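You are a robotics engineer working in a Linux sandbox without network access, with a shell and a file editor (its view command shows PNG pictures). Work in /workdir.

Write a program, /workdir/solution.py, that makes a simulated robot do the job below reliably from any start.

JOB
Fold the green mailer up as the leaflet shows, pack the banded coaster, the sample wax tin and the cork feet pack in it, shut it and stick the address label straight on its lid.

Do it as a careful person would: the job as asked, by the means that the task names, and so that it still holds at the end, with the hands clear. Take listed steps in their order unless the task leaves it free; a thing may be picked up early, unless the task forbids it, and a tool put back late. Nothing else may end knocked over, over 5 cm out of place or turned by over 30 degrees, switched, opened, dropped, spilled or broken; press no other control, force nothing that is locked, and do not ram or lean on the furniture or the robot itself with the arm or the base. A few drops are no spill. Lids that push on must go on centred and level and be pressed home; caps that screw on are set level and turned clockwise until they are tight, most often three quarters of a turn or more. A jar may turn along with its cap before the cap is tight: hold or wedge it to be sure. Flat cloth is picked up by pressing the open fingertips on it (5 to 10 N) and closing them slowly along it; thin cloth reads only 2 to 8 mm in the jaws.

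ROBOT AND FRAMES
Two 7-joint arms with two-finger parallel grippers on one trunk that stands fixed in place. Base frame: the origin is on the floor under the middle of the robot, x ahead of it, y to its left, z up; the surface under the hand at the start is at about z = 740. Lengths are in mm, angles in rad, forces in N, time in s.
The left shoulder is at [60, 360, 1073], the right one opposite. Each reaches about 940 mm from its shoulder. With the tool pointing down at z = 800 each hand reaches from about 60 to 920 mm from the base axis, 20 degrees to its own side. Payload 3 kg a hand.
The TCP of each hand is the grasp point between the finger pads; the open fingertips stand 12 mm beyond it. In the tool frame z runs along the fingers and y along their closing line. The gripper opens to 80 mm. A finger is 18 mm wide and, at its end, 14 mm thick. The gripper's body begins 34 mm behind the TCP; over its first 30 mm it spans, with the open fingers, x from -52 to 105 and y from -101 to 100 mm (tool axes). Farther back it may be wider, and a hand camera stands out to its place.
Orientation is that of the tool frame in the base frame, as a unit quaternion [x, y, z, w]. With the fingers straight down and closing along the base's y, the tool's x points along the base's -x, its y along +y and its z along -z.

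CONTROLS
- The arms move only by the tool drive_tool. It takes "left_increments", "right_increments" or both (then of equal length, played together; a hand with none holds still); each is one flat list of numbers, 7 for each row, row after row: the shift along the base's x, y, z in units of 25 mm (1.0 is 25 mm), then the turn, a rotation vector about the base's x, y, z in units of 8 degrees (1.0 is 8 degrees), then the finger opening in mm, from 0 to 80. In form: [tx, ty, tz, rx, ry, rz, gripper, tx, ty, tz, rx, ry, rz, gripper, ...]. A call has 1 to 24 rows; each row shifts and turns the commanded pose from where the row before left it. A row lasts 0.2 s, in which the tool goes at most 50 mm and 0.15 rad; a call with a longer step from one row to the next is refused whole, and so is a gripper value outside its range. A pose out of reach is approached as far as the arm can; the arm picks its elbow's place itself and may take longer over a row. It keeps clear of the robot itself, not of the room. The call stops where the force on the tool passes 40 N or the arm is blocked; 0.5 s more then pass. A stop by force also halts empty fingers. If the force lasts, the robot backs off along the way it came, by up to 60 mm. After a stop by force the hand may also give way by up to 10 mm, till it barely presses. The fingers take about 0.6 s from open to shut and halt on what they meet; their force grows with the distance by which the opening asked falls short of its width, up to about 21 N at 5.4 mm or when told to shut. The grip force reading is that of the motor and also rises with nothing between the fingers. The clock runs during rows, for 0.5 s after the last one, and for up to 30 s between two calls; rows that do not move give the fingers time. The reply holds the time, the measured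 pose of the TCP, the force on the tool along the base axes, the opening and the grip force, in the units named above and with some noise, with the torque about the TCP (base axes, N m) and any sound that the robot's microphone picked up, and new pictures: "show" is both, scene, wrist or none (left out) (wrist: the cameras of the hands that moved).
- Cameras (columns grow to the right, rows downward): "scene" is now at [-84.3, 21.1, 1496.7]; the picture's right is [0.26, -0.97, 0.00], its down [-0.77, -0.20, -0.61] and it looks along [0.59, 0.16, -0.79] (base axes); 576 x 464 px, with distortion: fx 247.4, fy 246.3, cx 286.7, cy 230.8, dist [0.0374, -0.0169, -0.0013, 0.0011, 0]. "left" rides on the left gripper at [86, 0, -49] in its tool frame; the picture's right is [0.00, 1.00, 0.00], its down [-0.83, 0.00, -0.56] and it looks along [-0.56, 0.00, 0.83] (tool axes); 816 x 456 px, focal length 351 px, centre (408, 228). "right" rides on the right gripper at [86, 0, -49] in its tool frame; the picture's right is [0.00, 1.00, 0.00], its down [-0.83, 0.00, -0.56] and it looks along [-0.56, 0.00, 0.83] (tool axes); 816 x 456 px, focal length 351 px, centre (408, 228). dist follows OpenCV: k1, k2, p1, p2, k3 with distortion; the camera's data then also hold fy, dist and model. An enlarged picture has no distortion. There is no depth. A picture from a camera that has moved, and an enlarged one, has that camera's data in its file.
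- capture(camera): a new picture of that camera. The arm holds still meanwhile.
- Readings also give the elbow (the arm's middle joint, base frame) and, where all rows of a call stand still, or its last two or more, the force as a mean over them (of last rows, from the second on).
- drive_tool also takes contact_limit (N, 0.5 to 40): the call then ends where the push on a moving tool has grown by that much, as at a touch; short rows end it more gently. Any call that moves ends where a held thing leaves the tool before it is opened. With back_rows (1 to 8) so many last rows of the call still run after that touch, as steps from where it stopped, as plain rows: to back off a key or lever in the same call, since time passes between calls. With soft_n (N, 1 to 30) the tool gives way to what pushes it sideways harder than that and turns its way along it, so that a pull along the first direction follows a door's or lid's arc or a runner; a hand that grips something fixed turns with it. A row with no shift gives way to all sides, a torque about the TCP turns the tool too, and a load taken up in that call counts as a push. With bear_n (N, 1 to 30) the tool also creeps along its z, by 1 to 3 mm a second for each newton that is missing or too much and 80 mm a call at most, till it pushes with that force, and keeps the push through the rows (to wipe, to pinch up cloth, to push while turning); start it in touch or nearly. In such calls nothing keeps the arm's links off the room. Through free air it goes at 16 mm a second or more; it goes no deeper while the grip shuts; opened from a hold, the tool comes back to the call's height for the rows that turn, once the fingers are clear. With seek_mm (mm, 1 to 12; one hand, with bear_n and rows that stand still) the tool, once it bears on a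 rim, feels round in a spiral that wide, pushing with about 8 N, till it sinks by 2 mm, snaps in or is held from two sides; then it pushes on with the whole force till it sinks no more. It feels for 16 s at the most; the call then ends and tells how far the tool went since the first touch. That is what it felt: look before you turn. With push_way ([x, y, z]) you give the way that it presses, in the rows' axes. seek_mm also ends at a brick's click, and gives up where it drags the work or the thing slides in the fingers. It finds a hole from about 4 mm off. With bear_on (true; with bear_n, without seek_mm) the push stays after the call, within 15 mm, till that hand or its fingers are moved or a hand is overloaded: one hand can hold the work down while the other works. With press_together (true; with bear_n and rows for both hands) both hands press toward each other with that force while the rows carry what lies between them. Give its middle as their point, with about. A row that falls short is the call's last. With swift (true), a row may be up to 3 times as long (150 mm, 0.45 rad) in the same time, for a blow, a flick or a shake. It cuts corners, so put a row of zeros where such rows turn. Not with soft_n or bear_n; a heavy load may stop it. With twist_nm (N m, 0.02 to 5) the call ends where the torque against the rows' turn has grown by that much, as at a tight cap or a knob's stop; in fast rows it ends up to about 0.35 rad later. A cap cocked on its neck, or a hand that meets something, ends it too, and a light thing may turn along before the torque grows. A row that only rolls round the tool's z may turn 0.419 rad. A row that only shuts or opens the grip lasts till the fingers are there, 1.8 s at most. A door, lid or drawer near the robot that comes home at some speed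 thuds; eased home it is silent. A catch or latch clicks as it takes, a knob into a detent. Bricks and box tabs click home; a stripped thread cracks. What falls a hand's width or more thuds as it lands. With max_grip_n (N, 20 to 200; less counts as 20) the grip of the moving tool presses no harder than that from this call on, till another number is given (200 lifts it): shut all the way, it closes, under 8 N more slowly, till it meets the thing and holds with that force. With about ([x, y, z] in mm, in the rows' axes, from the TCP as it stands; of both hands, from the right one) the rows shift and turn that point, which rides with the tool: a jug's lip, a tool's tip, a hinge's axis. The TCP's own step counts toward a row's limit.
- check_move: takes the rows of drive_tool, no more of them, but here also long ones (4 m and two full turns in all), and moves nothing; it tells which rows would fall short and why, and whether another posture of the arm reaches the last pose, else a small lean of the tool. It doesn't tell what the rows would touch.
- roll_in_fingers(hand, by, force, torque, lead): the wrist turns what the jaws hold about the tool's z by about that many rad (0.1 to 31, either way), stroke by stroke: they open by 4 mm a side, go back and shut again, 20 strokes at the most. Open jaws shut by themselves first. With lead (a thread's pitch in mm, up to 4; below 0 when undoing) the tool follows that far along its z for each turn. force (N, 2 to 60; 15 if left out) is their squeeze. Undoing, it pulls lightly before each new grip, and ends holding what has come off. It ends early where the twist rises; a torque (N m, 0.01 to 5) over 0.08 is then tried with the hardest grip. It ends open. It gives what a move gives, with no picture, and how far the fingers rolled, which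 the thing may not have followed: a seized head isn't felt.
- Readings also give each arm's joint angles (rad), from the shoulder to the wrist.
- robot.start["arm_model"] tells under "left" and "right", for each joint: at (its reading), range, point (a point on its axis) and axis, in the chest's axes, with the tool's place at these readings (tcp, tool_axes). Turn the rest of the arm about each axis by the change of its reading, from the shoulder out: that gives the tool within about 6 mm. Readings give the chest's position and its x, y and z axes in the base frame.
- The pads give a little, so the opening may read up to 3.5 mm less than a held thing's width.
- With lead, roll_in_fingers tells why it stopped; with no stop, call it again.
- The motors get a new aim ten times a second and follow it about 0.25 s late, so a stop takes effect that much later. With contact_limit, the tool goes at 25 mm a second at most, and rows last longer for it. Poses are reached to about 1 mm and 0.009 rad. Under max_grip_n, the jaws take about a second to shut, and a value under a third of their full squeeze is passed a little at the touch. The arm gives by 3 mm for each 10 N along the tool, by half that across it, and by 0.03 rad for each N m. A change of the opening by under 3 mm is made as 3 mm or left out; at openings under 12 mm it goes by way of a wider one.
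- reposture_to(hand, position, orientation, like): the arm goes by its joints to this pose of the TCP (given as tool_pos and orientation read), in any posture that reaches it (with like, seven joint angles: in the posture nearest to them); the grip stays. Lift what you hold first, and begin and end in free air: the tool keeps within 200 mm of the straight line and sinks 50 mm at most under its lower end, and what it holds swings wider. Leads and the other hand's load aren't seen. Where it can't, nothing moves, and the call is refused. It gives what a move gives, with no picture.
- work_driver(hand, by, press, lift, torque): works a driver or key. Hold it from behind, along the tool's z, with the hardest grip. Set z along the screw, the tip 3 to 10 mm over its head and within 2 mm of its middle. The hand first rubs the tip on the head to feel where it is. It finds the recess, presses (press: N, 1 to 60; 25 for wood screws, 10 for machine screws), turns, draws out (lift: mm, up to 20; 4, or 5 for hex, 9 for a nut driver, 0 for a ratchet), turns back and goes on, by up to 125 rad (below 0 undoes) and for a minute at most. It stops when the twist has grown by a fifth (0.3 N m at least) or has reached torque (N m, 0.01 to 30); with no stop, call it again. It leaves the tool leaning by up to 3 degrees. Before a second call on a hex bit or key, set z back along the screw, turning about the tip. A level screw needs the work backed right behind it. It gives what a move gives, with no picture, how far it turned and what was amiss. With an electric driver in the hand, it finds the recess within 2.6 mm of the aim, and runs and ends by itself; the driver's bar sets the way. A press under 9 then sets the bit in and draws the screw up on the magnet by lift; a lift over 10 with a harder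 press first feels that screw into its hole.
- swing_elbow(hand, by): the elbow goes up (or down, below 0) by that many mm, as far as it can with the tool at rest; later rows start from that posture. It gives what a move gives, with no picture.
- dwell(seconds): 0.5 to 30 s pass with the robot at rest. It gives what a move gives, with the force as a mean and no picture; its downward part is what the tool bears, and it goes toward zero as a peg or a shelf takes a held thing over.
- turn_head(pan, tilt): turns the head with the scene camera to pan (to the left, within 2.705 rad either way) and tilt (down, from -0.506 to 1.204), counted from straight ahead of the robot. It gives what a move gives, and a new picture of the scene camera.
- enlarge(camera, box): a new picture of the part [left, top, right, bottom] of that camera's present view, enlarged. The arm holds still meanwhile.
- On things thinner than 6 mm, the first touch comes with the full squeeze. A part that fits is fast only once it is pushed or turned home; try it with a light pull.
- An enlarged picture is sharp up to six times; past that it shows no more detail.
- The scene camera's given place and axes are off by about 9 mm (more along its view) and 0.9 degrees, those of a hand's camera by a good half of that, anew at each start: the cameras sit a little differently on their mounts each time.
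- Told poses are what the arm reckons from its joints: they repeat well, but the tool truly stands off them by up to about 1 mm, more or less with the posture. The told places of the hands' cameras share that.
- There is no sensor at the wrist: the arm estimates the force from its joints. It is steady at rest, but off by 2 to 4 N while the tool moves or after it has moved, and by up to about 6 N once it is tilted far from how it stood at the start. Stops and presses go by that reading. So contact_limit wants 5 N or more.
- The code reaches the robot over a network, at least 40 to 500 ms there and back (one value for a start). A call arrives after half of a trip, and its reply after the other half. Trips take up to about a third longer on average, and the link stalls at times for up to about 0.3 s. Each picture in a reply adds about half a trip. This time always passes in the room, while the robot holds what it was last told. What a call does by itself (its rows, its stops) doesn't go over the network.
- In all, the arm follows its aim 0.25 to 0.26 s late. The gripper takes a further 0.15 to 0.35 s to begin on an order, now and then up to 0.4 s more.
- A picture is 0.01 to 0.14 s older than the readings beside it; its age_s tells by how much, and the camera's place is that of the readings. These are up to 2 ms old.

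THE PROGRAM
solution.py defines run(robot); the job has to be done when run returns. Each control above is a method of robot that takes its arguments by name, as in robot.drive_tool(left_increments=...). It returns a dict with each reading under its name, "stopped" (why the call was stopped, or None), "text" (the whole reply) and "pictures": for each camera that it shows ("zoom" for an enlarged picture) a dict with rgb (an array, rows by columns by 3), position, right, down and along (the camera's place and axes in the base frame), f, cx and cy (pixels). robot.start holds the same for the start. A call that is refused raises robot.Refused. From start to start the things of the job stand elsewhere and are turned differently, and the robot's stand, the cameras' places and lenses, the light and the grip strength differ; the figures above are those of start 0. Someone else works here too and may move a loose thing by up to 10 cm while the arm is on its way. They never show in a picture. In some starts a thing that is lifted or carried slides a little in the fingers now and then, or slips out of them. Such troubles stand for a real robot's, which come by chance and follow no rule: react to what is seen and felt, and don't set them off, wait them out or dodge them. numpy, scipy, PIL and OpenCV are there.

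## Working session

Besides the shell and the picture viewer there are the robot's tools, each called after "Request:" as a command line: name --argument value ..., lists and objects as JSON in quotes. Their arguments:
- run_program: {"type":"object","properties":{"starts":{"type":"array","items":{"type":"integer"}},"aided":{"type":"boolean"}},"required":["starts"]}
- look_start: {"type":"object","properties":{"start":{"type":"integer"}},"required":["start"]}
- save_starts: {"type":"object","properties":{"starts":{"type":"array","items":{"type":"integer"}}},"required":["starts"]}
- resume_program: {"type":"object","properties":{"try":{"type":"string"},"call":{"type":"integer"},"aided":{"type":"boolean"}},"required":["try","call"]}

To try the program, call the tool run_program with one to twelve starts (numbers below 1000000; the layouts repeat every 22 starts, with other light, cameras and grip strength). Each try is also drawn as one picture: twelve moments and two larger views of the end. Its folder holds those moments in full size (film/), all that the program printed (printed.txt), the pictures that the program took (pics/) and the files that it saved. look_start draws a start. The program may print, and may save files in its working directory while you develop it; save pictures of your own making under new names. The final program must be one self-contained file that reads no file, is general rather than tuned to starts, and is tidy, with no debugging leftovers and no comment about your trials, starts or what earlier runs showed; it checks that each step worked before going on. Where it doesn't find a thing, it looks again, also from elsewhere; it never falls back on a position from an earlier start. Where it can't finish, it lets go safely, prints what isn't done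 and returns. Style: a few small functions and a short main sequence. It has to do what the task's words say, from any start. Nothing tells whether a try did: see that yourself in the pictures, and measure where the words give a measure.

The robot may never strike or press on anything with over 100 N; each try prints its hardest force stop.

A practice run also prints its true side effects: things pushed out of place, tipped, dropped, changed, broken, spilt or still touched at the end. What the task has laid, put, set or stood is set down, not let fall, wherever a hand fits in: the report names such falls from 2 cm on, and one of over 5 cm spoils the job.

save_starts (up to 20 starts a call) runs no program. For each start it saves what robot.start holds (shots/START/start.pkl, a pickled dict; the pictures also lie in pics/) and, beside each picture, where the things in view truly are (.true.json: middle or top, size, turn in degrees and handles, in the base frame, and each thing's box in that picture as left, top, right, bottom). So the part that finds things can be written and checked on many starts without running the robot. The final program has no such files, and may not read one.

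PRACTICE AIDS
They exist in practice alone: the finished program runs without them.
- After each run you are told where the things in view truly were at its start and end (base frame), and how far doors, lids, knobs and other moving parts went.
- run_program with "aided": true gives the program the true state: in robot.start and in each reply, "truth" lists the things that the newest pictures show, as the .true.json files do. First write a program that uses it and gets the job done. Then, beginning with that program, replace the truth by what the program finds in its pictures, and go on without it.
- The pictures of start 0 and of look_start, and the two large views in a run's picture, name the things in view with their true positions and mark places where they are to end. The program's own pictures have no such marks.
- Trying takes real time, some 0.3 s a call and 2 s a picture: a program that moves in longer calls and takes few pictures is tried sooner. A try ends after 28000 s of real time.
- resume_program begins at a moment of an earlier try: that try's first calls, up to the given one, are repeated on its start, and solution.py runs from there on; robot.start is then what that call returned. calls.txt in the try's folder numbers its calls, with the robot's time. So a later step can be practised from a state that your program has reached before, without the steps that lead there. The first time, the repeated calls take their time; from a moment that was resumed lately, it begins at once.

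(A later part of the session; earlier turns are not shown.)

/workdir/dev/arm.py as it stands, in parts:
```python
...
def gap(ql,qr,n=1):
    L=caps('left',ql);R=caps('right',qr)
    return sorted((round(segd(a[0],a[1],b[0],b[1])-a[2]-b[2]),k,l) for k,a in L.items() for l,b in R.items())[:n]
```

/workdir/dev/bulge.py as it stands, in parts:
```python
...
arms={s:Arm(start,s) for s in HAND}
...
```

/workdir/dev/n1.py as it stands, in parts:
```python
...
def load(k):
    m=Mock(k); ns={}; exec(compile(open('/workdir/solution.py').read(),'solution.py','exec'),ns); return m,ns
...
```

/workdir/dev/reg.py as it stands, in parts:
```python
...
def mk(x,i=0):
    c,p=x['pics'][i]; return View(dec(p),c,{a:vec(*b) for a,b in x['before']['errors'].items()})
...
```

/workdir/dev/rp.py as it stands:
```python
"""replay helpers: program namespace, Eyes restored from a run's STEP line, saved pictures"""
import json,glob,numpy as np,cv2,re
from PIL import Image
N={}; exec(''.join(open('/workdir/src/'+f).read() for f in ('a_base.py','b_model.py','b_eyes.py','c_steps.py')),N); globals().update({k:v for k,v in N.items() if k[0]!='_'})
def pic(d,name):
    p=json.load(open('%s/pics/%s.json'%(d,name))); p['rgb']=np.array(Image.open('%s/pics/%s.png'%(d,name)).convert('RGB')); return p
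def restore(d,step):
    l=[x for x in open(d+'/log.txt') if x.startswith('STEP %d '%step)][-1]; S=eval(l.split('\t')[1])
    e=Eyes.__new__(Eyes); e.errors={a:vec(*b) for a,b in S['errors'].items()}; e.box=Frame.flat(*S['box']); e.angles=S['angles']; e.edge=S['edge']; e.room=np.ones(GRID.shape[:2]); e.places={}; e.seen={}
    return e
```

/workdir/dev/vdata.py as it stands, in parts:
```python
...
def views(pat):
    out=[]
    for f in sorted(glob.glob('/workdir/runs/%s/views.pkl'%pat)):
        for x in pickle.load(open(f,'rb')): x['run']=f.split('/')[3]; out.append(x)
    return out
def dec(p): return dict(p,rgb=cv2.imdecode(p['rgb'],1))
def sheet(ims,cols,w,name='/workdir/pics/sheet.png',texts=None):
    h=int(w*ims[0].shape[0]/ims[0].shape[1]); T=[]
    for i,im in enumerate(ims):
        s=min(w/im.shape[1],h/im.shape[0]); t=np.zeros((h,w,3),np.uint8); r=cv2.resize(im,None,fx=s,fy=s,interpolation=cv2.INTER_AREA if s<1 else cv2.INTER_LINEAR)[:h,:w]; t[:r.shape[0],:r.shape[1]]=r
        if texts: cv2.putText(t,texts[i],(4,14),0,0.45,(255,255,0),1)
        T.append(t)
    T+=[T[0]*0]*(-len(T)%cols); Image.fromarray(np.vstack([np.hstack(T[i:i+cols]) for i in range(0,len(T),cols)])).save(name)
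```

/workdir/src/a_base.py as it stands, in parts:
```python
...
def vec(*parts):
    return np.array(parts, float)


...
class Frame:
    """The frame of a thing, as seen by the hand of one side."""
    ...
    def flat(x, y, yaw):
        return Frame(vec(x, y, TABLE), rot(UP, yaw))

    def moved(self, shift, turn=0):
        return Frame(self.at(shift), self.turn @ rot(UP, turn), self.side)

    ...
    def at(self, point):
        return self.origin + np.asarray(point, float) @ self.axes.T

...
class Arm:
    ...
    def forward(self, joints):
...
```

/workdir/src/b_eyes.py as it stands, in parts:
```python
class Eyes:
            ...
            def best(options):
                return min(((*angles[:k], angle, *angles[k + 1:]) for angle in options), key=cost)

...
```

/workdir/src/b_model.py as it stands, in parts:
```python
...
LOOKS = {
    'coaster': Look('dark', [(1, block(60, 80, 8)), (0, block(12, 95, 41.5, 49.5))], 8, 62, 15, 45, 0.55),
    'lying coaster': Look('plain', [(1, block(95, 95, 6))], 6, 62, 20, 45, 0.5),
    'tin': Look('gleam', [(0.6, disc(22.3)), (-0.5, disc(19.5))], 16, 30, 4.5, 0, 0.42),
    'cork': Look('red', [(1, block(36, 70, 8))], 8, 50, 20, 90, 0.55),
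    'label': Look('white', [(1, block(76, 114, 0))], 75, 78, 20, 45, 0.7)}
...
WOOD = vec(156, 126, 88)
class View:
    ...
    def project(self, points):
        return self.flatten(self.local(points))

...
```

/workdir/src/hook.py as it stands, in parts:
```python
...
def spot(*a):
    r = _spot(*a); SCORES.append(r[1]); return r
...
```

View /workdir/pics/sheet.png

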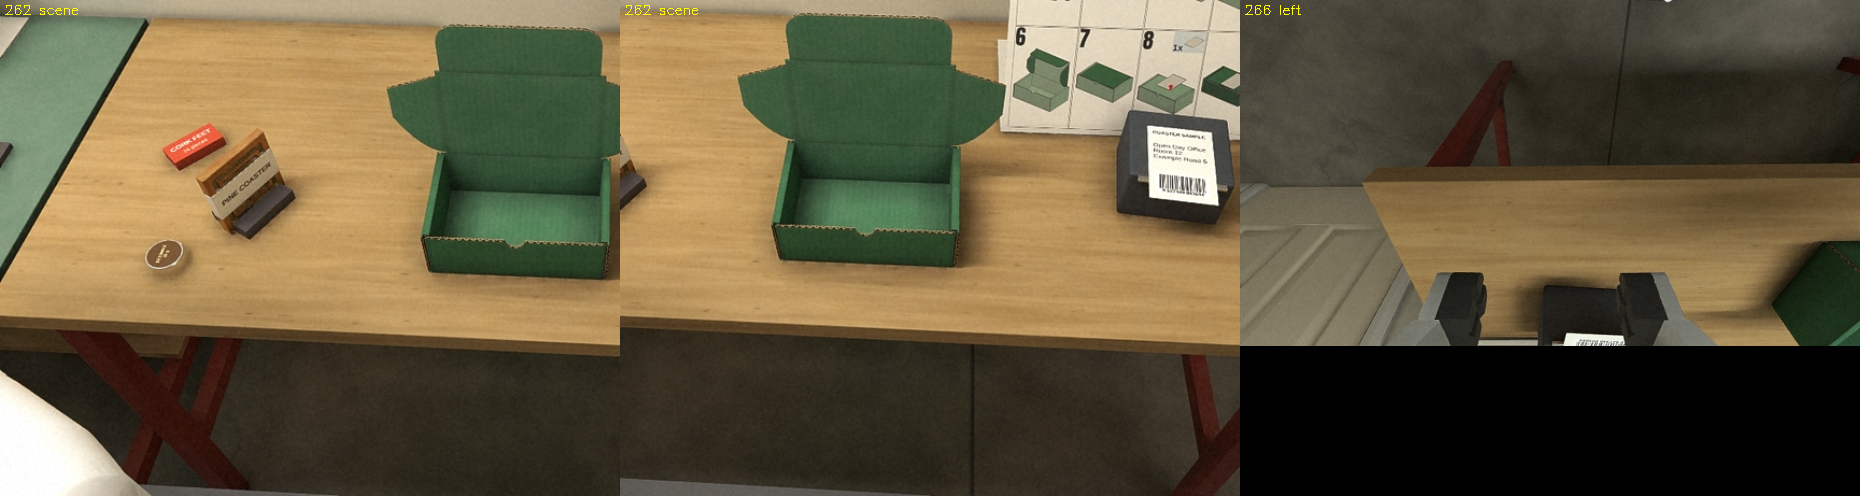

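```bash
cd /workdir; grep -hE ' (find|refine) ' runs/148*/log.txt | grep -E 'coaster' | cut -c1-120 | head -50; cat dev/vdata.py; head -30 dev/reg.py
```

```text
@32 raise_walls find coaster [551.9 388.3] -78 score [0.7]
@261 pack/pick find coaster [551.2 388.2] -78 score [0.71]
@264 pack/pick refine coaster [552.7 390.2] -76 score [0.89]
@32 raise_walls find coaster [383.  436.1] -74 score [0.66]
@266 pack/pick find coaster [383.3 435.6] -76 score [0.68]
@269 pack/pick refine coaster [385.6 439. ] -74 score [0.9]
@32 raise_walls find coaster [534.6 306.7] -108 score [0.56]
@261 pack/pick find coaster [534.2 306.5] -108 score [0.56]
@264 pack/pick refine coaster [527.4 302.4] -107 score [0.87]
@32 raise_walls find coaster [ 282.7 -336.5] -90 score [0.54, 0.59]
@262 pack/pick find coaster [ 283.2 -336. ] -90 score [0.52, 0.59]
@274 pack/pick find coaster [ 282.5 -336.7] -91 score [0.52, 0.59]
@286 pack/pick find coaster [ 283.2 -336.5] -90 score [0.52, 0.59]
@298 pack/pick find coaster [ 282.5 -336.5] -90 score [0.51, 0.59]
@32 raise_walls find coaster [380.  310.6] -115 score [0.61]
@273 pack/pick find coaster [386.6 316.8] -115 score [0.6]
@276 pack/pick refine coaster [382.1 311.5] -114 score [0.9]
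@32 raise_walls find coaster [579.5 378.5] -128 score [0.59]
@268 pack/pick find coaster [579.5 378.1] -128 score [0.57]
@271 pack/pick refine coaster [581.6 379.6] -128 score [0.92]
@32 raise_walls find coaster [485.8 424.1] -52 score [0.78]
@264 pack/pick find coaster [485.6 424.8] -50 score [0.78]
@267 pack/pick refine coaster [476.2 418.7] -52 score [0.92]
@32 raise_walls find coaster [441.1 390.2] -78 score [0.67]
@32 raise_walls find coaster [474.8 281.5] -103 score [0.64]
@276 pack/pick find coaster [474.5 281.4] -103 score [0.63]
@279 pack/pick refine coaster [474.5 282.6] -102 score [0.9]
@32 raise_walls find coaster [449.9 286.3] -90 score [0.67]
@268 pack/pick find coaster [449.2 286.3] -90 score [0.67]
@271 pack/pick refine coaster [454.5 291.8] -90 score [0.88]
@32 raise_walls find coaster [512.7 463.4] -74 score [0.63]
@268 pack/pick find coaster [512.7 463.4] -74 score [0.62]
@271 pack/pick refine coaster [516.7 466.6] -72 score [0.85]
@32 raise_walls find coaster [413.7 349.6] -105 score [0.62]
@267 pack/pick find coaster [413.1 349.3] -104 score [0.61]
@270 pack/pick refine coaster [415.4 352.3] -102 score [0.9]
import pickle,glob,numpy as np,cv2
from PIL import Image
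def views(pat):
    out=[]
    for f in sorted(glob.glob('/workdir/runs/%s/views.pkl'%pat)):
        for x in pickle.load(open(f,'rb')): x['run']=f.split('/')[3]; out.append(x)
    return out
def dec(p): return dict(p,rgb=cv2.imdecode(p['rgb'],1))
def sheet(ims,cols,w,name='/workdir/pics/sheet.png',texts=None):
    h=int(w*ims[0].shape[0]/ims[0].shape[1]); T=[]
    for i,im in enumerate(ims):
        s=min(w/im.shape[1],h/im.shape[0]); t=np.zeros((h,w,3),np.uint8); r=cv2.resize(im,None,fx=s,fy=s,interpolation=cv2.INTER_AREA if s<1 else cv2.INTER_LINEAR)[:h,:w]; t[:r.shape[0],:r.shape[1]]=r
        if texts: cv2.putText(t,texts[i],(4,14),0,0.45,(255,255,0),1)
        T.append(t)
    T+=[T[0]*0]*(-len(T)%cols); Image.fromarray(np.vstack([np.hstack(T[i:i+cols]) for i in range(0,len(T),cols)])).save(name)
"""reg.py PATTERN fn name: replay logged looks with the present code"""
import sys; sys.path.insert(0,'/workdir/dev')
from vdata import *
from rp import *
np.set_printoptions(precision=2,suppress=True,linewidth=200)
KEY=dict(coaster='coaster stand', tin='sample wax tin', cork='cork feet pack', label='address label')
def mk(x,i=0):
    c,p=x['pics'][i]; return View(dec(p),c,{a:vec(*b) for a,b in x['before']['errors'].items()})
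def rep(x):
    n=x['args'][0]; look=LOOKS[n]; t=x['things'].get(KEY.get(n))
    if x['fn']=='refine': f,s=spot(mk(x),look._replace(swing=min(18,look.swing)),Frame.flat(*x['args'][1]),20)
    else: f,s=spot(mk(x),look,Frame.flat(540,-330 if n=='label' else 330,-90),380)
    return s,(np.linalg.norm(f.origin[:2]-t['centre'][:2]) if t else -1),((f.yaw-t['yaw']+45)%90-45 if t and n!='tin' else 0)
if __name__=='__main__':
    V=[x for p in sys.argv[1].split(',') for x in views(p)]
    for fn in sys.argv[2].split(','):
      for n in sys.argv[3].split(','):
        seen=set(); out=[]
        for x in V:
            if x['fn']==fn and x['args'][0]==n and x['run'] not in seen:
                seen.add(x['run']); out.append('%s:%.2f/%.0f/%.0f'%(x['run'][-2:],*rep(x)))
        print(fn,n,' '.join(out))
```

```bash
cd /workdir/dev; cat rp.py; cat > w1.py <<'E'
from reg import *
V=[x for x in views('148*') if x['fn']=='find' and x['args'][0]=='coaster' and x['call']==32]
ims=[];tx=[]
R={'15':(520,409),'14':(526,302),'17':(580,379),'16':(380,313),'18':(476,417),'21':(414,353)}
for x in V:
    k=x['run'].split('start')[1]
    if k in R:
        v=mk(x); c=v.project(vec(*R[k],770)).astype(int); s=np.s_[max(0,c[1]-80):c[1]+80,max(0,c[0]-80):c[0]+80]
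        rgb=dec(x['pics'][0][1])['rgb']
        ims+= [rgb[s], np.dstack([v.dark[s]*255,v.wood[s]*120,v.white[s]*255]).astype(np.uint8)]; tx+=[k,k]
sheet(ims,6,300,texts=tx)
E
python3 w1.py
```

```text
"""replay helpers: program namespace, Eyes restored from a run's STEP line, saved pictures"""
import json,glob,numpy as np,cv2,re
from PIL import Image
N={}; exec(''.join(open('/workdir/src/'+f).read() for f in ('a_base.py','b_model.py','b_eyes.py','c_steps.py')),N); globals().update({k:v for k,v in N.items() if k[0]!='_'})
def pic(d,name):
    p=json.load(open('%s/pics/%s.json'%(d,name))); p['rgb']=np.array(Image.open('%s/pics/%s.png'%(d,name)).convert('RGB')); return p
def restore(d,step):
    l=[x for x in open(d+'/log.txt') if x.startswith('STEP %d '%step)][-1]; S=eval(l.split('\t')[1])
    e=Eyes.__new__(Eyes); e.errors={a:vec(*b) for a,b in S['errors'].items()}; e.box=Frame.flat(*S['box']); e.angles=S['angles']; e.edge=S['edge']; e.room=np.ones(GRID.shape[:2]); e.places={}; e.seen={}
    return e
```

View /workdir/pics/sheet.png

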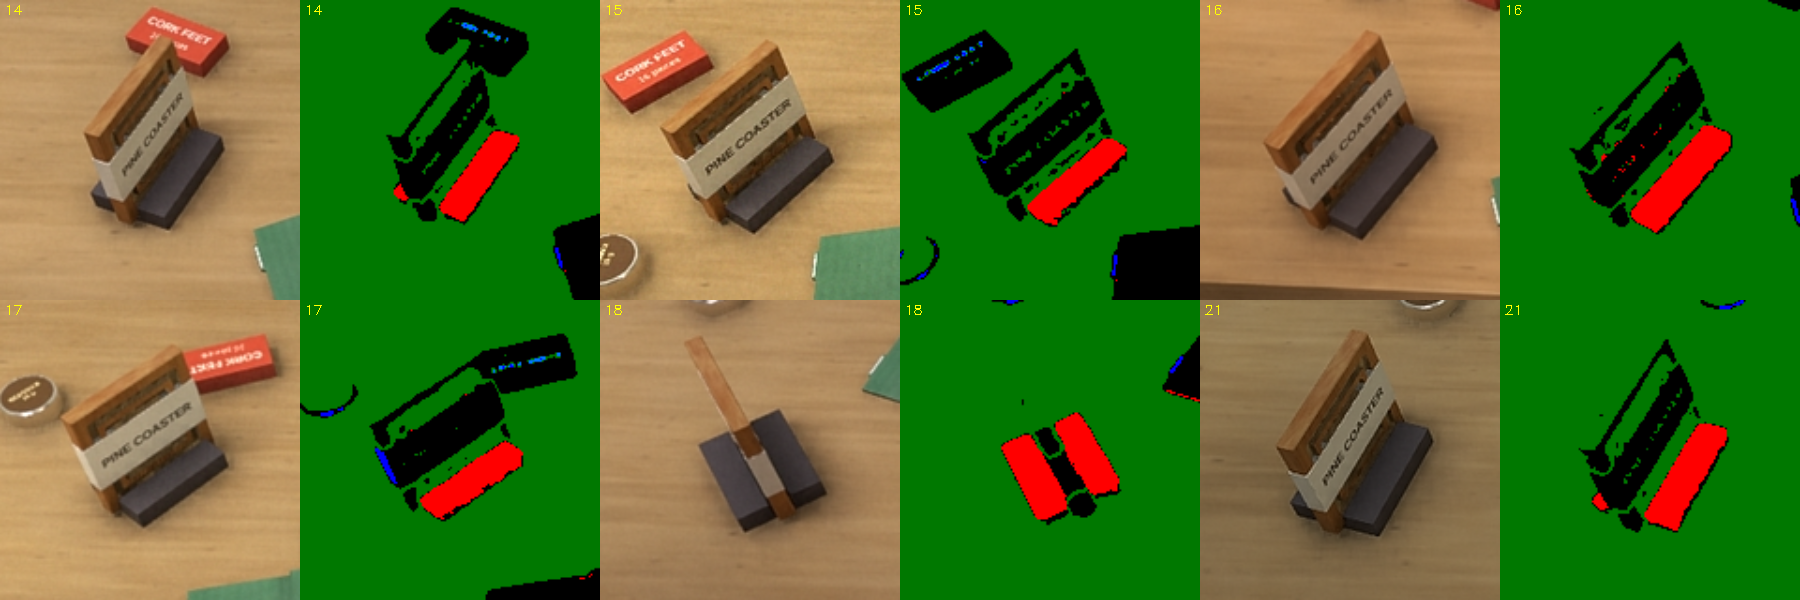

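```bash
cd /workdir/dev; cat > w2.py <<'E'
from reg import *
V=[x for x in views('148*') if x['fn']=='find' and x['args'][0]=='coaster' and x['call']==32]
ims=[];tx=[]
R={'15':(520,409,-120),'14':(526,302,-109),'17':(580,379,-128),'16':(380,313,-115),'18':(476,417,-53),'21':(414,353,-104)}
look=LOOKS['coaster']
for x in V:
    k=x['run'].split('start')[1]
    if k in R:
        v=mk(x); f,s=spot(v,look,Frame.flat(*R[k]),20); print(k,f.origin,f.yaw,s, x['pics'][0][1]['rgb'].shape)
        c=v.project(vec(*R[k][:2],770)).astype(int); sl=np.s_[max(0,c[1]-70):c[1]+70,max(0,c[0]-70):c[0]+70]
        rgb=dec(x['pics'][0][1])['rgb'].copy(); m=np.zeros(rgb.shape[:2],np.uint8)
        for shade,faces in look.layers:
            for face in faces: cv2.fillPoly(m,[np.int32(v.project(f.moved((0,0,8)).at(face))*8)],shade,shift=3)
        ims+= [np.dstack([v.dark[sl]*255,m[sl]*200,m[sl]*0]).astype(np.uint8)]; tx+=[k]
sheet(ims,6,300,texts=tx)
E
python3 w2.py
```

```text
14 [534.4  307.04 740.  ] -108.0 0.5585591793060303 (340315,)
15 [522.17 404.35 740.  ] -122.49999999999999 0.5347764492034912 (391912,)
16 [380.6  310.73 740.  ] -116.00000000000001 0.6089915633201599 (310230,)
17 [579.59 378.15 740.  ] -129.49999999999997 0.5959950685501099 (342070,)
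18 [476. 417. 740.] -51.49999999999999 0.7964844107627869 (318321,)
21 [413.64 349.8  740.  ] -104.0 0.6235381960868835 (308735,)
```

View /workdir/pics/sheet.png

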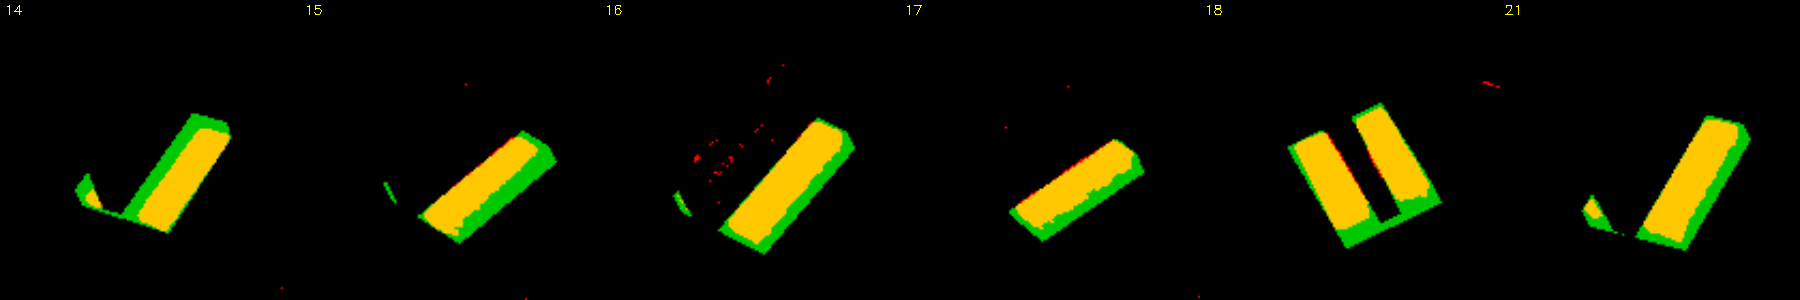

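```bash
cd /workdir/dev; cat > w3.py <<'E'
from reg import *
import sys
TR={'12':(551,389,-77),'13':(383,439,-75),'14':(526,302,-109),'15':(520,409,-120),'16':(380,313,-115),'17':(580,379,-128),'18':(476,417,-53),'19':(451,292,-89),'20':(514,466,-74),'21':(414,353,-104),'182':(440,392,-77),'184':(477,285,-102)}
V=[x for p in ('13[5-9]*','14[0-8]*') for x in views(p) if x['fn'] in('find','refine') and x['args'][0]=='coaster']
look=LOOKS['coaster']; seen=set(); res={}
for x in V:
    k=x['run'].split('start')[1]; t=x['things'].get('coaster stand'); t=(*t['centre'][:2],t['yaw']) if t else TR.get(k)
    if (k,x['fn']) in seen or not t or (k=='15' and x['fn']=='refine'): continue
    seen.add((k,x['fn']))
    v=mk(x); rgb=cv2.GaussianBlur(dec(x['pics'][0][1])['rgb'].astype(np.float32),(0,0),0.8)+6
    red,green,blue=rgb.transpose(2,0,1); table=(red>1.05*green)&(red<1.55*green)&(red>1.4*blue)&(red>80)
    red,green,blue=(rgb*WOOD/np.median(rgb[table],axis=0)).transpose(2,0,1); w=np.log(red/blue)
    for name,m in dict(a=(w<.3)&(red<92),b=(w<.38)&(red<95),c=(w<.45)&(red<100),d=(w+red/400<.58)&(red<105),e=(w+red/300<.68)&(red<105)).items():
        v.dark=m&~v.green
        f,s=spot(v,look._replace(swing=18),Frame.flat(t[0]+4,t[1]-3,(t[2]+180)%180-180),20)
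        res.setdefault((x['fn'],name),[]).append((s,np.linalg.norm(f.origin[:2]-t[:2]),abs((f.yaw-t[2]+90)%180-90)))
for k,r in sorted(res.items()):
    r=np.array(r); print(k,len(r),'score',np.percentile(r[:,0],[0,10,50]),'err',np.percentile(r[:,1],[50,90,100]),'yaw',np.percentile(r[:,2],[50,90,100]))
E
time python3 w3.py
```

```text
('find', 'a') 19 score [0.53 0.54 0.67] err [ 3.07  6.74 11.6 ] yaw [1.5 2.  2.5]
('find', 'b') 19 score [0.63 0.66 0.74] err [2.64 4.83 5.26] yaw [1.5 2.1 3. ]
('find', 'c') 19 score [0.63 0.66 0.75] err [2.2  3.63 4.81] yaw [1.  2.2 3.5]
('find', 'd') 19 score [0.67 0.71 0.78] err [2.16 3.75 4.56] yaw [0.5 2.1 3.5]
('find', 'e') 19 score [0.69 0.74 0.8 ] err [1.58 3.48 4.33] yaw [0.5 1.6 2. ]
('refine', 'a') 22 score [0.78 0.8  0.9 ] err [1.83 3.02 3.17] yaw [1.  1.5 2. ]
('refine', 'b') 22 score [0.85 0.86 0.93] err [1.15 2.02 2.67] yaw [1.  1.5 1.5]
('refine', 'c') 22 score [0.88 0.88 0.94] err [0.78 1.6  2.52] yaw [0.5 1.  1.5]
('refine', 'd') 22 score [0.88 0.89 0.95] err [0.86 1.65 2.81] yaw [0.5 1.  1.5]
('refine', 'e') 22 score [0.88 0.89 0.96] err [0.86 1.47 2.81] yaw [0.5 1.  1.5]
real	0m20.038s
user	0m19.028s
sys	0m1.089s
```

```bash
cd /workdir; sed -n '/^STEP 9/,$p' runs/148_start184/log.txt | cut -f1 | cut -c1-210 | grep -v '^Trouble'
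```

```text
STEP 9 call 326 t=605 pack 
@326 pack/pick find cork [811.6 238.3] -161 score [0.76]
GRIP cork (90, 70, 80, 0) z [   0.    0. -100.] x [-95. -33.   0.] crowd 0
~328 pack/pick:4  L [0 1 0] 80.0 R [1 2 0] 36.1 
~329 pack/pick:4  L [-1  0  2] 80.0 R [0 1 0] 36.1 
@329 pack/pick refine cork [811.  236.8] -160 score [0.8]
~331 pack/pick:6  L [-1  0  2] 80.0 R [ 0  2 -1] 36.1 
~332 pack/pick:7  L [ 0 -1  2] 80.0 R [1 1 0] 36.1 
~333 pack/pick:8  L [-1 -1  2] 65.3 R [1 1 0] 36.1 
~334 pack/pick:13  L [ 1 -1  1] 65.3 R [1 1 0] 36.1 
#335 NOTE pack/pick:14 ['stopped in row 4 (left hand): the held thing left the tool; the commanded pose is now the measured one']
#335 pack/pick:14 |  | [] None None? L [ 1 -1  1] 0.0 R [-1  3  0] 36.1 
SNAG 338 a move was stopped: stopped in row 4 (left hand): the held thing left the tool; the commanded pose is now the measured one |  | [] None None? L [ 1 -1  1] 0.0 R [-1  3  0] 36.1
~340 let_go:10  L [-2  1  0] 14.0 R [-1  3 -1] 36.1 
~341 let_go:11  L [ 0 -1  1] 14.0 R [1 3 0] 36.1 
~342 let_go:13  L [-1  0  2] 14.0 R [0 2 0] 36.1 
~343 let_go:13  L [-1  0  2] 14.0 R [0 2 0] 36.1 
@343  locate at [514.6, -41.21, -90.1] mis 0 FW=87 BW=89  
~345 pack/is_packed:4  L [-2 -1  2] 14.0 R [-1  2  0] 36.1 
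~346 pack/is_packed:4  L [-1  0  1] 80.0 R [0 2 0] 36.1 
~347 pack/is_packed:6  L [-1  0  0] 80.0 R [0 2 0] 36.1 
@347 pack/is_packed locate at [513.83, -41.16, -90.02] mis 0 FW=87 BW=89  
@349 pack/is_packed lies_inside cork False score [0.02, 0.01]
INSIDE {}
~351 pack/is_packed:6  L [-3  1  3] 80.0 R [-1  2  0] 36.1 
@351 pack/is_packed locate at [514.05, -41.16, -90.01] mis 0 FW=87 BW=89  
@353 pack/is_packed lies_inside cork False score [0.0, 0.01]
INSIDE {}
~355 pack/is_packed:11  L [0 0 2] 80.0 R [-1  2  0] 36.1 
~356 pack/is_packed:11  L [1 1 1] 80.0 R [-1  3  0] 36.1 
@356 pack/pick find cork [812.5 235.4] -164 score [0.72]
GRIP cork (90, 70, 80, 0) z [   0.    0. -100.] x [-96. -28.   0.] crowd 0
~358 pack/pick:4  L [-4  2  1] 80.0 R [ 0  3 -1] 36.1 
~359 pack/pick:4  L [ 0 -1  3] 80.0 R [0 2 0] 36.1 
@359 pack/pick refine cork [811.8 233.1] -161 score [0.77]
~361 pack/pick:6  L [-1 -1  2] 80.0 R [-1  2  0] 36.1 
~362 pack/pick:7  L [-1  0  2] 80.0 R [-1  2  0] 36.1 
~363 pack/pick:8  L [-1  0  2] 64.9 R [-1  2  0] 36.1 
SNAG 364 the cork is not in the fingers |  | [] None None? L [-1  0  2] 64.9 R [-1  2  0] 36.1
~366 let_go:10  L [-1  0  0] 79.0 R [0 1 0] 36.1 
~367 let_go:11  L [-3 -1  1] 79.0 R [0 1 0] 36.1 
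~368 let_go:13  L [-1  0  0] 79.0 R [0 2 0] 36.1 
~369 let_go:13  L [0 0 0] 79.0 R [0 2 0] 36.1 
@369  locate at [514.59, -41.19, -90.09] mis 0 FW=87 BW=89  
~371 pack/is_packed:4  L [-1  0  1] 79.0 R [ 0  3 -1] 36.1 
~372 pack/is_packed:4  L [-3 -1  2] 79.0 R [-1  3 -2] 36.1 
~373 pack/is_packed:6  L [-3 -1  1] 79.0 R [-1  3 -2] 36.1 
@373 pack/is_packed locate at [514.14, -41.18, -90.02] mis 0 FW=87 BW=89  
@375 pack/is_packed lies_inside cork False score [0.02, 0.01]
INSIDE {}
~377 pack/is_packed:6  L [-1 -1  1] 79.0 R [-1  1  1] 36.1 
@377 pack/is_packed locate at [513.96, -41.06, -90.0] mis 0 FW=87 BW=89  
@379 pack/is_packed lies_inside cork False score [0.0, 0.01]
INSIDE {}
~381 pack/is_packed:11  L [ 0 -1  0] 79.0 R [0 2 0] 36.1 
~382 pack/is_packed:11  L [0 0 1] 79.0 R [-1  2  0] 36.1 
@382 pack/pick find cork [813.3 232.6] -164 score [0.72]
GRIP cork (90, 70, 80, 0) z [   0.    0. -100.] x [-96. -28.   0.] crowd 0
~384 pack/pick:4  L [0 0 0] 79.0 R [1 1 0] 36.1 
~385 pack/pick:4  L [0 0 3] 79.0 R [0 2 0] 36.1 
@385 pack/pick refine  score [0.3]
SNAG 387 the cork is not where it was |  | [] None None? L [0 0 3] 79.0 R [0 2 0] 36.1
~389 let_go:10  L [-2  1  1] 79.0 R [1 2 0] 36.1 
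~390 let_go:11  L [-3  1  2] 79.0 R [-1  3  0] 36.1 
~391 let_go:13  L [-1  1  2] 79.0 R [-1  3 -1] 36.1 
~392 let_go:13  L [-1  1  2] 79.0 R [-1  3 -1] 36.1 
@392  locate at [514.48, -41.21, -90.09] mis 0 FW=87 BW=89  
~394 pack/is_packed:4  L [-1  2  2] 79.0 R [-2  3  0] 36.1 
~395 pack/is_packed:4  L [-2 -2  2] 79.0 R [-2  2  0] 36.1 
~396 pack/is_packed:6  L [-1 -2  2] 79.0 R [-2  2  0] 36.1 
@396 pack/is_packed locate at [514.02, -41.16, -90.02] mis 0 FW=87 BW=89  
@398 pack/is_packed lies_inside cork False score [0.02, 0.01]
INSIDE {}
~400 pack/is_packed:6  L [ 0 -1  2] 79.0 R [-1  2  0] 36.1 
@400 pack/is_packed locate at [514.07, -41.1, -90.0] mis 0 FW=87 BW=89  
@402 pack/is_packed lies_inside cork False score [0.0, 0.01]
INSIDE {}
~404 pack/is_packed:11  L [ 0 -1  1] 79.0 R [0 2 0] 36.1 
~405 pack/is_packed:11  L [1 0 0] 79.0 R [ 0  3 -1] 36.1 
@405 pack/pick find cork [844.9 303.9] -162 score [0.73]
GRIP cork (90, 70, 80, 24) z [ 39.  13. -91.] x [-87. -28. -41.] crowd 0
~407 pack/pick:4  L [-4 -2  1] 79.0 R [-1  2 -2] 36.1 
~408 pack/pick:4  L [-1  0  1] 79.0 R [-1  2  0] 36.1 
@408 pack/pick refine cork [843.8 304.8] -161 score [0.73]
~410 pack/pick:6  L [-1 -1  0] 79.0 R [-1  1 -1] 36.1 
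~411 pack/pick:7  L [-2 -1  1] 79.0 R [-1  1 -1] 36.1 
~412 pack/pick:8  L [-2 -1  1] 64.8 R [-1  1 -1] 36.1 
SNAG 413 the cork is not in the fingers |  | [] None None? L [-2 -1  1] 64.8 R [-1  1 -1] 36.1
END t=729 calls=414
```

```bash
cd /workdir; python3 - <<'E'
import json,glob
for s in (8,11):
  for f in glob.glob(f'/workdir/shots/{s}/pics/*scene.true.json'):
    d=json.load(open(f)); d=d if isinstance(d,list) else d.get('things',d)
    for x in d:
        if x['name'] in ('cork feet pack','sample wax tin','address label','label feeder','banded coaster'): print(x['name'],x['size'],x.get('foot_top_z'))
E
grep -h -A8 'GRIP cork (90' runs/1[34]*/log.txt | grep 'pick:8' | cut -f1; sed -n '/^STEP 13/,/^STEP 14/p' runs/148_start16/log.txt | cut -c1-230 | grep -vE '^Trouble|let_go|REFUSED' | head -32; sed -n '/^STEP 8/,/^STEP 9/p' runs/148_start13/log.txt | cut -f1 | cut -c1-200 | head -24
```

```text
banded coaster [95.0, 95.0, 12.0] [744.0, 839.0]
sample wax tin [44.0, 44.0, 16.0] [740.0, 756.0]
cork feet pack [70.0, 36.0, 16.0] [740.0, 756.0]
address label [76.0, 114.0, 0.0] [814.0, 816.0]
banded coaster [95.0, 95.0, 12.0] [744.0, 839.0]
sample wax tin [44.0, 44.0, 16.0] [740.0, 756.0]
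cork feet pack [70.0, 36.0, 16.0] [740.0, 756.0]
address label [76.0, 114.0, 0.0] [814.0, 816.0]
label feeder [120.0, 118.0, 75.0] [740.0, 815.0]
~98 pack/pick:8  L [-1 -2 -1] 67.2 R [ 1 -2  0] 80.1 
~310 pack/pick:8  L [0 0 2] 66.8 R [1 1 0] 36.2 
~333 pack/pick:8  L [-1 -1  2] 65.3 R [1 1 0] 36.1 
~363 pack/pick:8  L [-1  0  2] 64.9 R [-1  2  0] 36.1 
~412 pack/pick:8  L [-2 -1  1] 64.8 R [-1  1 -1] 36.1 
STEP 13 call 418 t=784 stick_label 	 {'errors': {'scene': [0.639, 1.911, -1.606, 0.101, 0.431, 0.198], 'left': [0.877, -4.498, 0.199, -0.087, -0.143, -0.13], 'right': [-2.35, -1.941, 10.462, 0.392, -0.102, -0.598]}, 'box': [469.27
@418 stick_label locate at [469.09, -16.39, -89.29] mis 0 FW=88 BW=89 L=91 TF=89 LLW=91 RLW=88  
@418 stick_label label_on_lid None score [0.01]
@420 stick_label/take_label find label [ 424.5 -403.5] -75 score [0.95]
~422 stick_label/take_label:1  L [1 0 0] 35.7 R [ 1 -1 -1] 60.6 	 [0.653, 0.911, 1.093, 1.382, -1.857, 1.292, -2.649] [-2.44, 1.349, 2.283, 2.503, -0.857, 1.773, -0.072]
#423 NOTE stick_label/take_label:1 ['left hand out of reach, approached as far as the arm can: row 3 (row 3: the arm would meet the other arm; short by 37.0 mm and 0.0 rad)']
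~423 stick_label/take_label:1  L [ 2 -1  0] 35.7 R [ 1 -1 -1] 60.6 	 [0.688, 0.972, 0.997, 1.415, -1.916, 1.243, -2.534] [-2.44, 1.349, 2.283, 2.503, -0.857, 1.775, -0.072]
#424 NOTE stick_label/take_label:1 ['left hand out of reach, approached as far as the arm can: row 1 (row 1: the arm would meet the other arm; short by 9.0 mm and 0.0 rad)']
~424 stick_label/take_label:1  L [ 1 -1 -1] 35.7 R [ 1 -1 -1] 60.6 	 [0.688, 0.974, 0.995, 1.415, -1.916, 1.241, -2.532] [-2.44, 1.349, 2.283, 2.503, -0.857, 1.775, -0.072]
~425 stick_label/take_label:1  L [ 1 -1 -1] 0.0 R [ 1 -1 -1] 60.6 	 [0.688, 0.974, 0.995, 1.415, -1.916, 1.241, -2.532] [-2.44, 1.349, 2.283, 2.503, -0.857, 1.775, -0.072]
#426 NOTE stick_label/take_label:1 ['left hand out of reach, approached as far as the arm can: row 1 (row 1: the arm would meet the other arm; short by 6.0 mm and 0.0 rad)']
~426 stick_label/take_label:1  L [ 1  0 -1] 0.0 R [ 1 -1 -1] 60.6 	 [0.688, 0.974, 0.995, 1.415, -1.916, 1.241, -2.532] [-2.44, 1.349, 2.283, 2.503, -0.857, 1.775, -0.072]
#427 NOTE stick_label/take_label:1 ['left hand out of reach, approached as far as the arm can: row 1 (row 1: the arm would meet the other arm; short by 6.0 mm and 0.0 rad)']
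~427 stick_label/take_label:1  L [ 1  0 -1] 0.0 R [ 1 -1 -1] 60.6 	 [0.688, 0.974, 0.995, 1.415, -1.916, 1.241, -2.532] [-2.44, 1.349, 2.283, 2.503, -0.857, 1.775, -0.072]
~428 stick_label/take_label:1  L [ 1 -2 -1] 0.0 R [ 1 -2 -1] 60.6 	 [0.695, 1.063, 0.969, 1.304, -1.965, 1.18, -2.581] [-2.44, 1.349, 2.283, 2.503, -0.857, 1.775, -0.072]
SNAG 429 the label is not in the fingers |  | [] None None? L [ 1 -2 -1] 0.0 R [ 1 -2 -1] 60.6
@434  locate at [469.07, -16.37, -89.28] mis 0 FW=88 BW=89 L=91 TF=89 LLW=91 RLW=88  
@435 stick_label locate at [469.08, -16.36, -89.29] mis 0 FW=88 BW=89 L=91 TF=89 LLW=91 RLW=88  
@435 stick_label label_on_lid None score [0.01]
@437 stick_label/take_label find label [ 424.5 -403.5] -75 score [0.95]
~439 stick_label/take_label:1  L [ 1 -2 -1] 14.1 R [ 1 -2  1] 60.6 	 [0.792, 0.963, 1.04, 1.196, -1.777, 1.431, -2.737] [-2.44, 1.349, 2.283, 2.503, -0.857, 1.775, -0.072]
#440 NOTE stick_label/take_label:1 ['left hand out of reach, approached as far as the arm can: row 2 (row 2: the arm would meet the other arm; short by 24.0 mm and 0.0 rad)']
~440 stick_label/take_label:1  L [ 2 -1 -1] 36.0 R [ 1 -2  0] 60.6 	 [0.801, 1.0, 0.984, 1.234, -1.798, 1.389, -2.66] [-2.44, 1.349, 2.283, 2.503, -0.857, 1.775, -0.072]
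#441 NOTE stick_label/take_label:1 ['left hand out of reach, approached as far as the arm can: row 1 (row 1: the arm would meet the other arm; short by 8.0 mm and 0.0 rad)']
~441 stick_label/take_label:1  L [ 2 -2 -1] 36.0 R [ 1 -2  0] 60.6 	 [0.801, 1.002, 0.983, 1.236, -1.799, 1.389, -2.658] [-2.44, 1.349, 2.283, 2.503, -0.857, 1.775, -0.072]
~442 stick_label/take_label:1  L [ 2 -2 -1] 0.0 R [ 1 -2  0] 60.6 	 [0.801, 1.002, 0.983, 1.236, -1.799, 1.389, -2.658] [-2.44, 1.349, 2.283, 2.503, -0.857, 1.775, -0.072]
#443 NOTE stick_label/take_label:1 ['left hand out of reach, approached as far as the arm can: row 1 (row 1: the arm would meet the other arm; short by 6.0 mm and 0.0 rad)']
~443 stick_label/take_label:1  L [ 2 -2 -1] 0.0 R [ 1 -2  0] 60.6 	 [0.801, 1.002, 0.983, 1.236, -1.799, 1.389, -2.658] [-2.44, 1.349, 2.283, 2.503, -0.857, 1.775, -0.072]
#444 NOTE stick_label/take_label:1 ['left hand out of reach, approached as far as the arm can: row 1 (row 1: the arm would meet the other arm; short by 6.0 mm and 0.0 rad)']
~444 stick_label/take_label:1  L [ 2 -2 -1] 0.0 R [ 1 -2  0] 60.6 	 [0.801, 1.002, 0.983, 1.236, -1.799, 1.389, -2.658] [-2.44, 1.349, 2.283, 2.503, -0.857, 1.775, -0.072]
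#445 NOTE stick_label/take_label:1 ['left hand out of reach, approached as far as the arm can: row 1 (row 1: the arm would meet the other arm; short by 13.0 mm and 0.0 rad)']
~445 stick_label/take_label:1  L [ 2 -2 -1] 0.0 R [ 1 -2  0] 60.6 	 [0.801, 1.002, 0.983, 1.236, -1.799, 1.389, -2.658] [-2.44, 1.349, 2.283, 2.503, -0.857, 1.775, -0.072]
STEP 8 call 292 t=639 pack 
@292 pack/pick find tin [758.  397.5] -90 score [0.6]
GRIP tin (-30, 44, 62, 0) z [   0.    0. -100.] x [-87.  50.   0.] crowd 0
~294 pack/pick:4  L [-1  0 -2] 80.0 R [ 1  1 -1] 36.3 
~295 pack/pick:4  L [-1  1 -1] 62.1 R [ 1  1 -2] 36.3 
@295 pack/pick refine tin [746.  395.7] -90 score [0.74]
~297 pack/pick:6  L [-2  0  0] 62.1 R [ 1  1 -2] 36.3 
~298 pack/pick:7  L [-1  1  0] 62.1 R [ 1  0 -1] 36.3 
~299 pack/pick:8  L [-1  1 -1] 0.0 R [ 1  0 -1] 36.3 
SNAG 300 the tin is not in the fingers |  | [] None None? L [-1  1 -1] 0.0 R [ 1  0 -1] 36.3
Trouble: the tin is not in the fingers
~302 let_go:10  L [ 0  1 -2] 14.1 R [ 1  1 -1] 36.3 
~303 let_go:11  L [-1  1 -2] 14.1 R [ 1  0 -2] 36.3 
~304 let_go:13  L [-1  0  0] 14.1 R [ 1  0 -1] 36.3 
~305 let_go:13  L [-1  0  0] 14.1 R [ 1  0 -1] 36.3 
@305  locate at [501.61, 85.33, -90.14] mis 0 FW=88 BW=89  
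@306 pack/pick find tin [702.5 382.5] -90 score [0.62]
GRIP tin (-60, 44, 62, 0) z [   0.    0. -100.] x [-50.  87.   0.] crowd 0
~308 pack/pick:4  L [-1 -1  0] 14.1 R [ 1 -1 -2] 36.3 
~309 pack/pick:4  L [-1  0 -1] 61.9 R [0 1 0] 36.3 
@309 pack/pick refine tin [701.  384.7] -90 score [0.76]
~311 pack/pick:6  L [-1  0  0] 61.9 R [ 0  1 -1] 36.3 
~312 pack/pick:7  L [-2  1  0] 61.9 R [ 0  1 -1] 36.3 
~313 pack/pick:8  L [-2  1  1] 42.9 R [ 0  1 -1] 36.3 
```

```bash
cd /workdir; cat dev/bulge.py | head -12; cat > dev/w4.py <<'E'
import sys,glob,re; sys.path.insert(0,'/workdir/dev')
from bulge import *
from arm import gap
np.set_printoptions(precision=0,suppress=True)
for f in sorted(glob.glob('/workdir/runs/14[5-8]*/log.txt')):
    L=open(f).read().split('\n'); prev=''; best=None
    for l in L:
        if 'take_label' in l and '\t' in l:
            ql,qr=[np.array(eval(x+']')) for x in l.split('\t')[1].strip().split(']')[:2]]
            P,A,t,T=arms[-1].forward(ql); sh=arms[1].points[1]
            d=[np.linalg.norm(p-sh) for p in (P[5],P[5]-100*A[5],P[6],P[6]-60*T[:,2])]
            r=(round(min(d)),np.round(d),[x if isinstance(x,str) else round(x) for x in gap(ql,qr)[0]],'MEET' if 'other arm' in prev else '')
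            if r[3]: print('   ',l.split()[0],r)
            elif best is None or r[0]<best[0]: best=r
        prev=l
    print(f.split('/')[3],best)
E
python3 dev/w4.py
```

```text
import sys,glob,re,pickle,ast
ns={}
exec(open('/workdir/src/a_base.py').read(),ns); globals().update(ns)
line=[l for l in open('/workdir/src/hook.py') if l.startswith('ARM_MODEL')][0]; exec(line)
start={'arm_model':ARM_MODEL,'chest position':[0,0.2,1073],'chest axes':np.eye(3).tolist()}
arms={s:Arm(start,s) for s in HAND}
np.set_printoptions(precision=2,suppress=True,linewidth=200)
if __name__=='__main__':
  for f in sorted(glob.glob('/workdir/runs/1[2-9]*/log.txt')):
    for l in open(f):
        if 'take_label:8' in l and '\t' in l:
            q=np.array(ast.literal_eval('['+l.split('\t')[1].strip().replace('] [','],[')+']')[0])
145_start176 (335, array([448., 467., 335., 350.]), [164, 'cam', 'base'], '')
145_start177 (207, array([284., 265., 226., 207.]), [74, 'cam', 'body'], '')
145_start178 (296, array([379., 398., 314., 296.]), [152, 'cam', 'sh'], '')
145_start179 (360, array([415., 360., 387., 364.]), [86, 'cam', 'body'], '')
145_start180 (338, array([446., 423., 338., 353.]), [162, 'cam', 'sh'], '')
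145_start181 (288, array([344., 288., 318., 295.]), [12, 'cam', 'body'], '')
146_start179 (318, array([399., 318., 384., 367.]), [76, 'cam', 'body'], '')
147_start181 (265, array([354., 265., 342., 331.]), [15, 'cam', 'body'], '')
148_start12 (230, array([294., 230., 327., 287.]), [65, 'l7', 'body'], '')
148_start13 (236, array([300., 276., 264., 236.]), [88, 'cam', 'body'], '')
148_start14 (309, array([396., 309., 415., 389.]), [130, 'cam', 'body'], '')
148_start15 None
    ~423 (155, array([196., 187., 202., 155.]), [-5, 'l7', 'base'], 'MEET')
    ~424 (155, array([197., 188., 203., 155.]), [-6, 'l7', 'base'], 'MEET')
    ~426 (155, array([197., 188., 203., 155.]), [-6, 'l7', 'base'], 'MEET')
    ~427 (155, array([197., 188., 203., 155.]), [-6, 'l7', 'base'], 'MEET')
    ~440 (140, array([182., 140., 202., 159.]), [4, 'l6', 'sh'], 'MEET')
    ~441 (140, array([181., 140., 201., 158.]), [2, 'l6', 'sh'], 'MEET')
    ~443 (140, array([181., 140., 201., 158.]), [2, 'l6', 'sh'], 'MEET')
    ~444 (140, array([181., 140., 201., 158.]), [2, 'l6', 'sh'], 'MEET')
    ~445 (140, array([181., 140., 201., 158.]), [2, 'l6', 'sh'], 'MEET')
148_start16 (140, array([181., 140., 201., 158.]), [2, 'l6', 'sh'], '')
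148_start17 (254, array([313., 284., 284., 254.]), [78, 'cam', 'body'], '')
148_start18 (328, array([420., 443., 331., 328.]), [160, 'cam', 'base'], '')
148_start182 None
148_start184 None
148_start19 (242, array([328., 242., 347., 320.]), [59, 'cam', 'body'], '')
148_start20 (339, array([409., 386., 362., 339.]), [153, 'cam', 'body'], '')
148_start21 (296, array([370., 338., 309., 296.]), [76, 'cam', 'body'], '')
```

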